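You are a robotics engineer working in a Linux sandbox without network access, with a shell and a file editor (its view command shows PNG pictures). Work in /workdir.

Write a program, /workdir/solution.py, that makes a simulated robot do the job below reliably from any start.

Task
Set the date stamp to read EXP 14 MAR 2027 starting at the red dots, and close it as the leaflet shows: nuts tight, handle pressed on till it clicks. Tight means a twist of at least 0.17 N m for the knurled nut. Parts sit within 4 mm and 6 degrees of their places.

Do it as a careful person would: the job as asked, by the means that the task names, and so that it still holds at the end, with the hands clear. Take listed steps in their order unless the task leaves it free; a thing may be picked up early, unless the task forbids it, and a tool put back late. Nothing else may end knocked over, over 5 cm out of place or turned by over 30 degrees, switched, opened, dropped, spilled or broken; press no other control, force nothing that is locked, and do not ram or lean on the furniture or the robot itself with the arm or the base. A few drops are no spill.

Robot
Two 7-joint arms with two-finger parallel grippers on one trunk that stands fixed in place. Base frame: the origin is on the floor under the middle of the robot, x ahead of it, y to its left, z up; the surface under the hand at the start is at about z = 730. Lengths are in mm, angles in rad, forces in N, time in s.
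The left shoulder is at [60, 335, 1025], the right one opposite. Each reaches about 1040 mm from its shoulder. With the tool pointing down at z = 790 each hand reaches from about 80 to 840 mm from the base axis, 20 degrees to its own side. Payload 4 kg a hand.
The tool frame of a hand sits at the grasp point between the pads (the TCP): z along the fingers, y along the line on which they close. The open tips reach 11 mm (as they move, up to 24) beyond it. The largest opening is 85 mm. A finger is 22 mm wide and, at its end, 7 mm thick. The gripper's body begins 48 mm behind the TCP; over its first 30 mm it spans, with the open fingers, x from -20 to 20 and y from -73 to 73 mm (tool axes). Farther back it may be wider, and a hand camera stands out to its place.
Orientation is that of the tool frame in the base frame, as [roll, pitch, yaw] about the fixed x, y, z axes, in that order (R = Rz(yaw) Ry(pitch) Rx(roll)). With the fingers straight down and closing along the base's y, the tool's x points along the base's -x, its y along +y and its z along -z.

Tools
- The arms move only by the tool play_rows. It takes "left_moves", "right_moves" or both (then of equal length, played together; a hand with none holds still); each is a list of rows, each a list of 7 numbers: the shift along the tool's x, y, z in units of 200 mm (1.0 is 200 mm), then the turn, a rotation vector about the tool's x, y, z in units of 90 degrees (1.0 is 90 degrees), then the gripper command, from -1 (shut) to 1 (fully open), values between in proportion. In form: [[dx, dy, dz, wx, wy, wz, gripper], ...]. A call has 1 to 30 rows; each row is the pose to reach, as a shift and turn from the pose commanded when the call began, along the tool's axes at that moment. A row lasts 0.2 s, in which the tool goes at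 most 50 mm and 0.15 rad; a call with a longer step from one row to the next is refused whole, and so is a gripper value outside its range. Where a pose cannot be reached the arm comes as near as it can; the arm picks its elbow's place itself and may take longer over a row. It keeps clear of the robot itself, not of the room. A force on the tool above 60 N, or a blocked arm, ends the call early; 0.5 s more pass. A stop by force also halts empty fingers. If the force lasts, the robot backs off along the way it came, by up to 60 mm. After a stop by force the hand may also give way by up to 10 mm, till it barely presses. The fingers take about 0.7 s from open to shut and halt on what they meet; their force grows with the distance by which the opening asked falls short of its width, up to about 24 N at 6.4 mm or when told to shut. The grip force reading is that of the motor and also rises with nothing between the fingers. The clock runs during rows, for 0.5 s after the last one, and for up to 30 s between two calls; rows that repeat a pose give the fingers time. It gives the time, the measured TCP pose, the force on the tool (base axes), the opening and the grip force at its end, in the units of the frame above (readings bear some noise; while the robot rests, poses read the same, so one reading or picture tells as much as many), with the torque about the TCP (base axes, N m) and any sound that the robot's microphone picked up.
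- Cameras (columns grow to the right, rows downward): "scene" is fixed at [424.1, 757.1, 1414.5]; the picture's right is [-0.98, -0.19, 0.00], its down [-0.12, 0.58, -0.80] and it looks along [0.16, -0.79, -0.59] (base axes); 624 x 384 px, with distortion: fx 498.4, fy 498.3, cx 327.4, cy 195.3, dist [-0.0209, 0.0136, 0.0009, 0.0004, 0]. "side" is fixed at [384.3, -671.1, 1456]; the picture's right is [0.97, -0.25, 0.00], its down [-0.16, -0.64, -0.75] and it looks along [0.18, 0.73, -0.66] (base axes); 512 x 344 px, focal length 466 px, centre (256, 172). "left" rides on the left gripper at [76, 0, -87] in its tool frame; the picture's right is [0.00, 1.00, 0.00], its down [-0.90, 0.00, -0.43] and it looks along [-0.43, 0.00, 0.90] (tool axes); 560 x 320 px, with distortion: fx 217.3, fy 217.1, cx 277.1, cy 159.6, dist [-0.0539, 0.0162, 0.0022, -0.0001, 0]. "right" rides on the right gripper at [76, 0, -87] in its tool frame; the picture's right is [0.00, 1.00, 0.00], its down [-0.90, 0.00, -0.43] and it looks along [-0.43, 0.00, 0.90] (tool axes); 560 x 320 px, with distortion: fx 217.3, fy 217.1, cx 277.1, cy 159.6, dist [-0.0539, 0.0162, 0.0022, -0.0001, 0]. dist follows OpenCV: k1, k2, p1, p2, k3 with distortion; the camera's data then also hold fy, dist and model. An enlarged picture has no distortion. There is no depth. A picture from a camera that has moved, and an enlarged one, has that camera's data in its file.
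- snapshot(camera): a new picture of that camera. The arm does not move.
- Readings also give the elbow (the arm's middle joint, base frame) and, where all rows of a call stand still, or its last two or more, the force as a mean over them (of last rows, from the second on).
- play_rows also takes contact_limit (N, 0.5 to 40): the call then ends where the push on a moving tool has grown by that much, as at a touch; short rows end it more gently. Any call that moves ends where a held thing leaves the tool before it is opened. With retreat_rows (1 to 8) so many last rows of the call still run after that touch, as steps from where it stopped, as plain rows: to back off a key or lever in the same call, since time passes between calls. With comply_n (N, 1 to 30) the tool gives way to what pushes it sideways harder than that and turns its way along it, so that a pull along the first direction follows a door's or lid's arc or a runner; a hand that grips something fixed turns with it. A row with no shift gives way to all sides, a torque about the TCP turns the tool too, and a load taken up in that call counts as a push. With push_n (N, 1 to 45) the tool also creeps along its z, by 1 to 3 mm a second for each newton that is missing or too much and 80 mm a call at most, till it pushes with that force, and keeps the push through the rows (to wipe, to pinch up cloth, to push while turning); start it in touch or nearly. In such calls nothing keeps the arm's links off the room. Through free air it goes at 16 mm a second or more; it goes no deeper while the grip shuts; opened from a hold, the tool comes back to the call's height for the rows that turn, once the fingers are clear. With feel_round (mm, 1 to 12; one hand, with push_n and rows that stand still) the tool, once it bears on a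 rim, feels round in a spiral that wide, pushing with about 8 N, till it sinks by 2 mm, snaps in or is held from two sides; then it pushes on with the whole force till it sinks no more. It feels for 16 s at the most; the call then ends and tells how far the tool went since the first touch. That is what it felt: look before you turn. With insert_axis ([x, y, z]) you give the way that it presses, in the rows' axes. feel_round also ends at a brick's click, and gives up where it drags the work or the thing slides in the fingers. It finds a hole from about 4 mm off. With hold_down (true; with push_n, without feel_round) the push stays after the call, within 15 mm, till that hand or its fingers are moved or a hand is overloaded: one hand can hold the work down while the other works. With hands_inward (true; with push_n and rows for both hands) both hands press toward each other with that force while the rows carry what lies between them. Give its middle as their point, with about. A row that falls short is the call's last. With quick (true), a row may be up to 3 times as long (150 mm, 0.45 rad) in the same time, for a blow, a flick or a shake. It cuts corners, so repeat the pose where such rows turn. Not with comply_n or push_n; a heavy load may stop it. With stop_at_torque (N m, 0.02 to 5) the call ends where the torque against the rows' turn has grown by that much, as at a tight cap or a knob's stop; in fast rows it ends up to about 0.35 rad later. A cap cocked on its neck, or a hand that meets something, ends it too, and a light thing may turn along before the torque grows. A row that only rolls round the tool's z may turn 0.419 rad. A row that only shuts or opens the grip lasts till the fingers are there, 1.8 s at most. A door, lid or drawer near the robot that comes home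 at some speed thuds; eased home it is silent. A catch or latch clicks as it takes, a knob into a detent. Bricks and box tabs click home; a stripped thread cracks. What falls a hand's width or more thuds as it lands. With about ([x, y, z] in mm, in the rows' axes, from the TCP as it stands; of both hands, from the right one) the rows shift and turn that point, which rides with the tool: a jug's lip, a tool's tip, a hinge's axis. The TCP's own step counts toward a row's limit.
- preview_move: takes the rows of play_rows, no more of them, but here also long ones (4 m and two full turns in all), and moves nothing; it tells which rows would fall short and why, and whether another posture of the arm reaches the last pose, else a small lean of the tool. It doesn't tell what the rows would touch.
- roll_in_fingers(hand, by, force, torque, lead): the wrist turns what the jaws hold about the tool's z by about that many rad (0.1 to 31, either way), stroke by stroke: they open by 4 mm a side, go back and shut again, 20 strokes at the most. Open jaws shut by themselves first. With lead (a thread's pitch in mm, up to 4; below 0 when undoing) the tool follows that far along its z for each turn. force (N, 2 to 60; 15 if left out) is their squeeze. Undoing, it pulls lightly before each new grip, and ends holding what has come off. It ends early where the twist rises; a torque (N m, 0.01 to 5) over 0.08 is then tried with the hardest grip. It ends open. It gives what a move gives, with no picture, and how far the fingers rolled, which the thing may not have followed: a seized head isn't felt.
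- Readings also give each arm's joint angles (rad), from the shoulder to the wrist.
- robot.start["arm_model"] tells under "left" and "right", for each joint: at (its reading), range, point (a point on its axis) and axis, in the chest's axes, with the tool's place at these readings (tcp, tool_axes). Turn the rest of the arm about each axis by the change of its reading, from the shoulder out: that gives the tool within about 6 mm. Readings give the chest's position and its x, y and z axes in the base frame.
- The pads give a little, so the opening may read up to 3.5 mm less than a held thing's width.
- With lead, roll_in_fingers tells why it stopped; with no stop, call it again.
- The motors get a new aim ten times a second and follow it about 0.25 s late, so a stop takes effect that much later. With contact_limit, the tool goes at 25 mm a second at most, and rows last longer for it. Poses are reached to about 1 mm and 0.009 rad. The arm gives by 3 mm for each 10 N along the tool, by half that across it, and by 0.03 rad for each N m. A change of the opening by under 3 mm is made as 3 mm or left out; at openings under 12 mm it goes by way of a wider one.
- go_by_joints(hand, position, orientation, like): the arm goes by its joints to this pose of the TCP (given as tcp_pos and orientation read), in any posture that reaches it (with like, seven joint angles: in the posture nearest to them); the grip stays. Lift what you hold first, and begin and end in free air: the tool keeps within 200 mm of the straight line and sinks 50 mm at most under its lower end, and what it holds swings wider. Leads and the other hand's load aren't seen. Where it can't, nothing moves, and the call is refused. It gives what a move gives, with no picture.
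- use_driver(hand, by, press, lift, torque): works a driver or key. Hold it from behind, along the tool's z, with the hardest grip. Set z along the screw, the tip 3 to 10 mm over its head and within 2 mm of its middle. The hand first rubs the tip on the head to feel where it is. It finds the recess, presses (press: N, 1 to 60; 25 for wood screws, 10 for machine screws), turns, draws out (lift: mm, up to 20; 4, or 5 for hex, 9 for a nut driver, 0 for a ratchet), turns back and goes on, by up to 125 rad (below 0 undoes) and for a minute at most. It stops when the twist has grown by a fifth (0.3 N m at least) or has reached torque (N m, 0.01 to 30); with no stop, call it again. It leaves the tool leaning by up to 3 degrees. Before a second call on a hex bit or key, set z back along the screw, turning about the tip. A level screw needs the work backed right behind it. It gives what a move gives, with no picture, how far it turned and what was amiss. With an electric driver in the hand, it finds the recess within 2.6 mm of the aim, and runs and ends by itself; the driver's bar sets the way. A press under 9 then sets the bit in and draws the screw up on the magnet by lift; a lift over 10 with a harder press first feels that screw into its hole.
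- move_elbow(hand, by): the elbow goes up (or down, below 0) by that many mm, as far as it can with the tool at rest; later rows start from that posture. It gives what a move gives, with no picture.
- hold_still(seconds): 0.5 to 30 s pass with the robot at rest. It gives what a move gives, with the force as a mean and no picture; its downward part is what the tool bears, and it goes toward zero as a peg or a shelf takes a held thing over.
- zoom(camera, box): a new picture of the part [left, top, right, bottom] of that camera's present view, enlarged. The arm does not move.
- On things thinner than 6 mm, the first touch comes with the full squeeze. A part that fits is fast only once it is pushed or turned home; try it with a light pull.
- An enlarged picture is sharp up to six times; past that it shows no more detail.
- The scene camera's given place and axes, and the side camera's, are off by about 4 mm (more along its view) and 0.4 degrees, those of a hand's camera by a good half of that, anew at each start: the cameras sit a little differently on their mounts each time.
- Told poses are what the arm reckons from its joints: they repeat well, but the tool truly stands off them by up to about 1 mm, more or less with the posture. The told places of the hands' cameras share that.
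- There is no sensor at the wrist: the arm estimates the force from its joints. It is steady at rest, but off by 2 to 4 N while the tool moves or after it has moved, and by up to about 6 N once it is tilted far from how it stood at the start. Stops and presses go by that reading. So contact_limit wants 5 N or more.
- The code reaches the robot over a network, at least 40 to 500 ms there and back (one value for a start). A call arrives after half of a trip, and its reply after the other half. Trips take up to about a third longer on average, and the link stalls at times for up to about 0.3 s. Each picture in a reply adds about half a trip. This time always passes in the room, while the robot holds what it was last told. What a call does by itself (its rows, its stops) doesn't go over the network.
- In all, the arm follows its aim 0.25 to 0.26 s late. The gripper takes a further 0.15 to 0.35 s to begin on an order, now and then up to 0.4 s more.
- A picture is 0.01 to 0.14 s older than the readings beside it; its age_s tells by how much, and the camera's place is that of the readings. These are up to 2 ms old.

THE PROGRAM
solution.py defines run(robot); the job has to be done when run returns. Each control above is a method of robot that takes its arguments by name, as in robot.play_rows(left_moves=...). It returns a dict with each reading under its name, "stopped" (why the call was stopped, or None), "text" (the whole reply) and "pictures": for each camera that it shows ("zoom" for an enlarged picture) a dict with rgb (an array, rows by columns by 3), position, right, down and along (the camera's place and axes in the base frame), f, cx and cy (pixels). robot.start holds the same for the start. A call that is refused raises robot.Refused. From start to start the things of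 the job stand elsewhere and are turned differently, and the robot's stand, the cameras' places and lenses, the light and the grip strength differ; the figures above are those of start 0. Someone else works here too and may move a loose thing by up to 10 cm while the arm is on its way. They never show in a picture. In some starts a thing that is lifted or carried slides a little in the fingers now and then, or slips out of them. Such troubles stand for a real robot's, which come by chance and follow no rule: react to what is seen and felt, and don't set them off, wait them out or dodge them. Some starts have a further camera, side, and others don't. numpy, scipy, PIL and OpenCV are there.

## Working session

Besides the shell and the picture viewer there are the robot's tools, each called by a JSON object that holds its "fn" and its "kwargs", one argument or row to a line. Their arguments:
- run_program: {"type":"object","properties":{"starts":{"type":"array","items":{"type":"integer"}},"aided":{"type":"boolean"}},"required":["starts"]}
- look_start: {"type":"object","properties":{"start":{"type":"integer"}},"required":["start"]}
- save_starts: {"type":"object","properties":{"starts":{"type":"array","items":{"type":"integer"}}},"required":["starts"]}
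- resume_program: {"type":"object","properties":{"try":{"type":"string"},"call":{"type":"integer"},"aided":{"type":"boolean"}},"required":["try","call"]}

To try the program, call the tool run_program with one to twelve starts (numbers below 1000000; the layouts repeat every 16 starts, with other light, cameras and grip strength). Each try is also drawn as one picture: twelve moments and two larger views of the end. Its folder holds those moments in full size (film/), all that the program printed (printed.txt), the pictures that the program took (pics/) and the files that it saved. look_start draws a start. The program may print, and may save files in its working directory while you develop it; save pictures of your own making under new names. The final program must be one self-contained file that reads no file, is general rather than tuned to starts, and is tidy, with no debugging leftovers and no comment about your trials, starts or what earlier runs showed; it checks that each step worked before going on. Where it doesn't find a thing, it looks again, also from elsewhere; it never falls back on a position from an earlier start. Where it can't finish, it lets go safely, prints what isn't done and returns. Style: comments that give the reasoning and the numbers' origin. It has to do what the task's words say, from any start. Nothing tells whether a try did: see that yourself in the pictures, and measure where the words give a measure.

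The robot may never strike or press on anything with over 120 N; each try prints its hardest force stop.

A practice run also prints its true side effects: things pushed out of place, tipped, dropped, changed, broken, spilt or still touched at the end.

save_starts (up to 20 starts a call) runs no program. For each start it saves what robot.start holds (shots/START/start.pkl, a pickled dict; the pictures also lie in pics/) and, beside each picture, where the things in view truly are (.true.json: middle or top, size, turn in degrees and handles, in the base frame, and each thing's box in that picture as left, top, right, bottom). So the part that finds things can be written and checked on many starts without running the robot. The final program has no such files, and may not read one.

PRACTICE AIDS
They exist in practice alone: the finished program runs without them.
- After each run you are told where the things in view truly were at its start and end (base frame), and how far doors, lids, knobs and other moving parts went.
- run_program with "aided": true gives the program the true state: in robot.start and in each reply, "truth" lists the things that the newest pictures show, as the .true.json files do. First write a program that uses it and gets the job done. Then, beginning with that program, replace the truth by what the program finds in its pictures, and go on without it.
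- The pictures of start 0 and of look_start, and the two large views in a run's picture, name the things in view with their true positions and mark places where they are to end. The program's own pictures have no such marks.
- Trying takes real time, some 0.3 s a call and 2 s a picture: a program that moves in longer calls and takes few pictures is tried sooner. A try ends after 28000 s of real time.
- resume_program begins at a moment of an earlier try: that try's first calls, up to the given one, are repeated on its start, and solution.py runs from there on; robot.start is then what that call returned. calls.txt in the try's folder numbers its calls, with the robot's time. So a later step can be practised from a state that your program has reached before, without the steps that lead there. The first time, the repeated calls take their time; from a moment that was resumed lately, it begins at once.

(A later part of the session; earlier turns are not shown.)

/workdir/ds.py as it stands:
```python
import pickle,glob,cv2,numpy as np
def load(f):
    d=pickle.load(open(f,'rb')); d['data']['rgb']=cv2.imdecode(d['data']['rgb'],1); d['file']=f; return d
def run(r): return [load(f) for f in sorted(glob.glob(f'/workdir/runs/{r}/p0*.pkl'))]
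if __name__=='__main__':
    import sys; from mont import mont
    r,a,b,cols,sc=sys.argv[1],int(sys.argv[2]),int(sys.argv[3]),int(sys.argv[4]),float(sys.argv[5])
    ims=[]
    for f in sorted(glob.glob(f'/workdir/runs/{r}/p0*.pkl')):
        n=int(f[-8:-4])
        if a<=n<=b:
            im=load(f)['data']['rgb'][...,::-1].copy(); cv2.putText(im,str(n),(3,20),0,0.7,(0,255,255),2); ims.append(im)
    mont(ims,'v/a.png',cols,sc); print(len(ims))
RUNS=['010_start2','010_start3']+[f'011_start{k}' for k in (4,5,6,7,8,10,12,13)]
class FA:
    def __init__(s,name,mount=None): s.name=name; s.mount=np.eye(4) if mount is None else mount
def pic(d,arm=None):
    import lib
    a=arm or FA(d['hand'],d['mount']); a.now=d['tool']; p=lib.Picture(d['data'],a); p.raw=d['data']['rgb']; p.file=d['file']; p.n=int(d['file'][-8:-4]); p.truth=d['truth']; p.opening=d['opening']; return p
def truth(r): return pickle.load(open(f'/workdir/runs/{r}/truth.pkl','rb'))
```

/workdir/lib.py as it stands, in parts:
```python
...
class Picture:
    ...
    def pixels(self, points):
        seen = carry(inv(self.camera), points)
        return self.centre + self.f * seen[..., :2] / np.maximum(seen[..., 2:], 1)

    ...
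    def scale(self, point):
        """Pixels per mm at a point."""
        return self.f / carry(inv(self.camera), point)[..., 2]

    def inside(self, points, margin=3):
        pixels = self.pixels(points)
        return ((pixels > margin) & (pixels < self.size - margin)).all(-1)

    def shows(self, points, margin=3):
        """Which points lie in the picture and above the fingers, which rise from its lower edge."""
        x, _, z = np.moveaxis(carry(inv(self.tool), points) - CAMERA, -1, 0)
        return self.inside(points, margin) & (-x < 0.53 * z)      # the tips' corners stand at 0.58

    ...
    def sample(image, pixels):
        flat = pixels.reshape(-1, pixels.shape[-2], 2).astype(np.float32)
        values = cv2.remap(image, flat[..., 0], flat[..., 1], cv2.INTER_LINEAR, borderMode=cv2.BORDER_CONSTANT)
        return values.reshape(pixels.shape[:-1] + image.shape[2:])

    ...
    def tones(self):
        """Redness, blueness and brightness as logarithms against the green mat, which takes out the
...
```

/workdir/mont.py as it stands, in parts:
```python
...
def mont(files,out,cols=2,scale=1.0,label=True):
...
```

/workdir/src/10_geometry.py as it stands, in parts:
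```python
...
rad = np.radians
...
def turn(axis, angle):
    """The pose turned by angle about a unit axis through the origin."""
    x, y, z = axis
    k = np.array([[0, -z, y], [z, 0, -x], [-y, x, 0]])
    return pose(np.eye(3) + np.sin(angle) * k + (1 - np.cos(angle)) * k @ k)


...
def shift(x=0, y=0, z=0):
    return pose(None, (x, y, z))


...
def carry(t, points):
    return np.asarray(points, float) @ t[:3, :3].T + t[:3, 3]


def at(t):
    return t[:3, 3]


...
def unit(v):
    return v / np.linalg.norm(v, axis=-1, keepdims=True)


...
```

```bash
cd /workdir && cat > t7.py <<'E'
from ds import *; from lib import *; from mont import mont
N={'expiry':'EXP','march':'MAR','may':'MAY','zero':'0','one':'1','two':'2','three':'3','four':'4','five':'5','seven':'7'}
S={}
def grid(w,h,s): u,v=np.meshgrid(np.arange(-w+s/2,w,s),np.arange(h-s/2,-h,-s)); return np.dstack([u,v,0*u])
for r in RUNS:
    P=[pic(d) for d in run(r)][16:]
    for t in truth(r):
        k=[N[n] for n in N if n in t['name'].split()]
        if not k or t['tilt']: continue
        k=k[0]; B=shift(*t['centre'][:2],t['foot_top_z'][1])@turn(Z,rad(t['yaw']))
        c=[p for p in P if np.linalg.norm(p.pixels(at(B))-(280,160))<60 and p.scale(at(B))>4.5]
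        if not c: continue
        p=c[0]; w=t['size'][0]
        if unit(at(p.camera)-at(B))[2]<0.97: continue
        G=grid(22,20,.1); o=p.sample(p.rgb,p.pixels(carry(B,G)))[...,2]
        hi=np.percentile(o[130:270,180:260],85); m=(o>hi*0.72).astype(np.uint8)
        cs=[c for c in cv2.findContours(m,cv2.RETR_EXTERNAL,1)[0] if cv2.pointPolygonTest(c,(220,200),False)>0]
        if not cs: continue
        (cx,cy),(a,b),ang=cv2.minAreaRect(cs[0])
        if ang>45: ang-=90; a,b=b,a
        if ang<-45: ang+=90; a,b=b,a
        if abs(a/b-(w-1.6)/20.4)>0.06: print('skip',r,k,a,b); continue
        sc=b/204; B2=B@shift((cx-219.5)/10,-(cy-199.5)/10)@turn(Z,-rad(ang))
        im=p.sample(p.rgb,p.pixels(carry(B2,grid(w/2+2,13,.1)*sc))); S.setdefault(k,[]).append(im/np.percentile(im[30:-30,30:-30],85,axis=(0,1)))
M={k:np.mean(v,0) for k,v in S.items()}; print({k:len(v) for k,v in S.items()})
pickle.dump(M,open('labels.pkl','wb'))
cv2.imwrite('v/a.png',np.clip(np.hstack([M[k] for k in sorted(M)])[...,::-1]*240,0,255))
for k in ('2','EXP'):
    m=M[k]; print((m[:40:2,60:120].mean(1)*100).round().astype(int).T); print((m[30:50,:40:2].mean(0)*100).round().astype(int).T)
E
python3 t7.py
```

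```text
{'EXP': 10, '1': 10, '4': 9, 'MAR': 10, '2': 19, '0': 10, '7': 10, 'MAY': 7, '3': 7, '5': 9}
[[33 33 33 33 32 32 32 33 37 49 64 75 80 84 92 99 99 99 99 99]
 [40 40 40 39 39 39 39 38 39 45 54 62 67 73 86 96 99 99 99 99]
 [38 38 37 37 37 36 36 35 34 36 41 46 51 60 79 94 98 99 99 99]]
[[ 35  35  35  35  35  35  35  36  38  47  62  73  80  83  89  97 100  99
   99  99]
 [ 43  43  43  43  43  43  43  42  42  45  53  61  66  71  81  94  99 100
   99  99]
 [ 41  41  41  40  40  40  40  39  38  37  40  45  49  56  71  90  98  99
   99  99]]
[[ 31  30  30  30  30  29  29  30  32  41  56  69  76  80  88  97 100 100
  100 100]
 [ 37  37  36  36  36  36  35  35  35  39  49  57  63  68  79  93  98  99
   99  99]
 [ 35  35  35  34  34  34  33  33  31  32  36  41  46  53  70  89  97  98
   99  99]]
[[ 36  36  35  35  35  35  35  35  38  46  57  68  76  81  89  96 100 100
  100 100]
 [ 44  43  43  43  43  43  43  42  43  46  51  58  63  69  80  91  97  98
   99  99]
 [ 41  41  41  41  40  40  40  40  39  39  40  43  47  55  70  86  95  98
   98  98]][ WARN:0@3.775] global loadsave.cpp:1063 imwrite_ Unsupported depth image for selected encoder is fallbacked to CV_8U.
```

View /workdir/v/a.png

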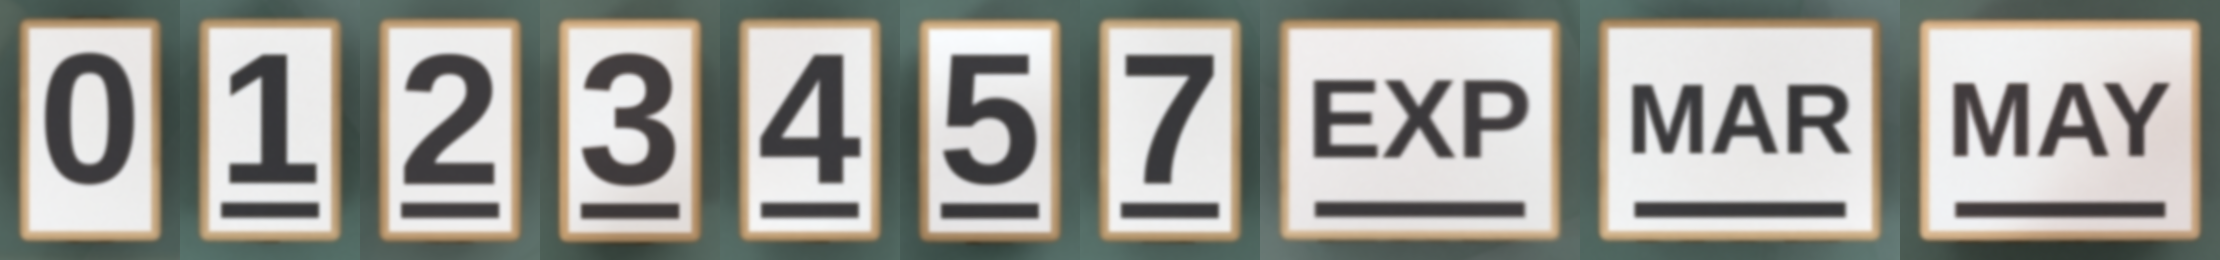

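```bash
cd /workdir && cat > t8.py <<'E'
from ds import *; from lib import *; from mont import mont
def grid(w,h,s): u,v=np.meshgrid(np.arange(-w+s/2,w,s),np.arange(h-s/2,-h,-s)); return np.dstack([u,v,0*u])
C=[];prof=[]
for r in RUNS:
    P=[pic(d) for d in run(r)]; T=truth(r)
    t=[t for t in T if 'wedge' in t['name']][0]; B=shift(*t['centre'])@turn(Z,rad(t['yaw']))
    for p in P:
        if p.shows(at(B),45): v=unit(at(p.camera)-at(B))@B[:3,:3]; C.append((v,p.scale(at(B)),p,B))
    t=[t for t in T if 'handle' in t['name']][0]; c=np.array(t['centre'])
    if r==RUNS[0]: print(t)
    p=max([p for p in P if p.inside(c,100)],key=lambda p:p.scale(c))
    G=grid(45,45,.2); m=p.sample(p.tones[...,0].copy(),p.pixels(G+c))>0.6; xy=G[m][:,:2]; xy-=xy.mean(0); w,V=np.linalg.eigh(np.cov(xy.T)); s=xy@V[:,1]; q=xy@V[:,0]
    if (s**3).sum()>0: s=-s
    s-=s.min(); k=69/s.max(); s*=k; q*=k; prof.append([np.ptp(q[abs(s-x)<.3])/2 for x in np.arange(.5,69,2)])
print(dict(zip(np.arange(.5,69,2).tolist(),np.median(prof,0).round(1).tolist())))
ims=[]
for ax,sg in ((1,1),(1,-1),(0,1),(0,-1)):
    for v,s,p,B in sorted(C,key=lambda c:-sg*c[0][ax]*min(c[1],3)**.5)[:4]:
        u=p.pixels(at(B)); R=int(s*22); im=cv2.getRectSubPix(p.raw,(2*R,2*R),tuple(u)); im=cv2.resize(im,(240,240),interpolation=cv2.INTER_CUBIC)[...,::-1].copy(); im=np.clip(im*1.5,0,255).astype(np.uint8); cv2.putText(im,str(v.round(1)),(2,14),0,.5,(255,255,255)); ims.append(im)
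mont(ims,'v/a.png',8)
E
python3 t8.py
```

```text
{'name': 'stamp handle', 'centre': [714.0, -143.0, 757.0], 'size': [36.0, 36.0, 69.0], 'yaw': 77.0, 'tilt': 84, 'foot_top_z': [729.0, 786.0]}Traceback (most recent call last):
  File "/workdir/t8.py", line 14, in <module>
    s-=s.min(); k=69/s.max(); s*=k; q*=k; prof.append([np.ptp(q[abs(s-x)<.3])/2 for x in np.arange(.5,69,2)])
                                                       ~~~~~~^^^^^^^^^^^^^^^^
    return _methods._ptp(a, axis=axis, out=out, **kwargs)
           ~~~~~~~~~~~~~^^^^^^^^^^^^^^^^^^^^^^^^^^^^^^^^^
    umr_maximum(a, axis, None, out, keepdims),
    ~~~~~~~~~~~^^^^^^^^^^^^^^^^^^^^^^^^^^^^^^
ValueError: zero-size array to reduction operation maximum which has no identity
```

```bash
cd /workdir && sed -i 's/prof.append(\[np.ptp(q\[abs(s-x)<.3\])\/2 for/prof.append([np.ptp(np.r_[0,q[abs(s-x)<.3]])\/2 for/' t8.py && python3 t8.py
```

```text
{'name': 'stamp handle', 'centre': [714.0, -143.0, 757.0], 'size': [36.0, 36.0, 69.0], 'yaw': 77.0, 'tilt': 84, 'foot_top_z': [729.0, 786.0]}
{0.5: 6.8, 2.5: 10.5, 4.5: 10.9, 6.5: 11.0, 8.5: 11.0, 10.5: 11.0, 12.5: 11.0, 14.5: 11.1, 16.5: 11.1, 18.5: 10.7, 20.5: 9.8, 22.5: 9.3, 24.5: 8.9, 26.5: 8.5, 28.5: 8.6, 30.5: 9.0, 32.5: 9.4, 34.5: 9.8, 36.5: 10.2, 38.5: 11.4, 40.5: 12.7, 42.5: 13.8, 44.5: 15.0, 46.5: 16.0, 48.5: 16.2, 50.5: 16.5, 52.5: 16.7, 54.5: 16.9, 56.5: 16.9, 58.5: 16.1, 60.5: 15.2, 62.5: 14.3, 64.5: 13.4, 66.5: 10.4, 68.5: 5.8}
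```

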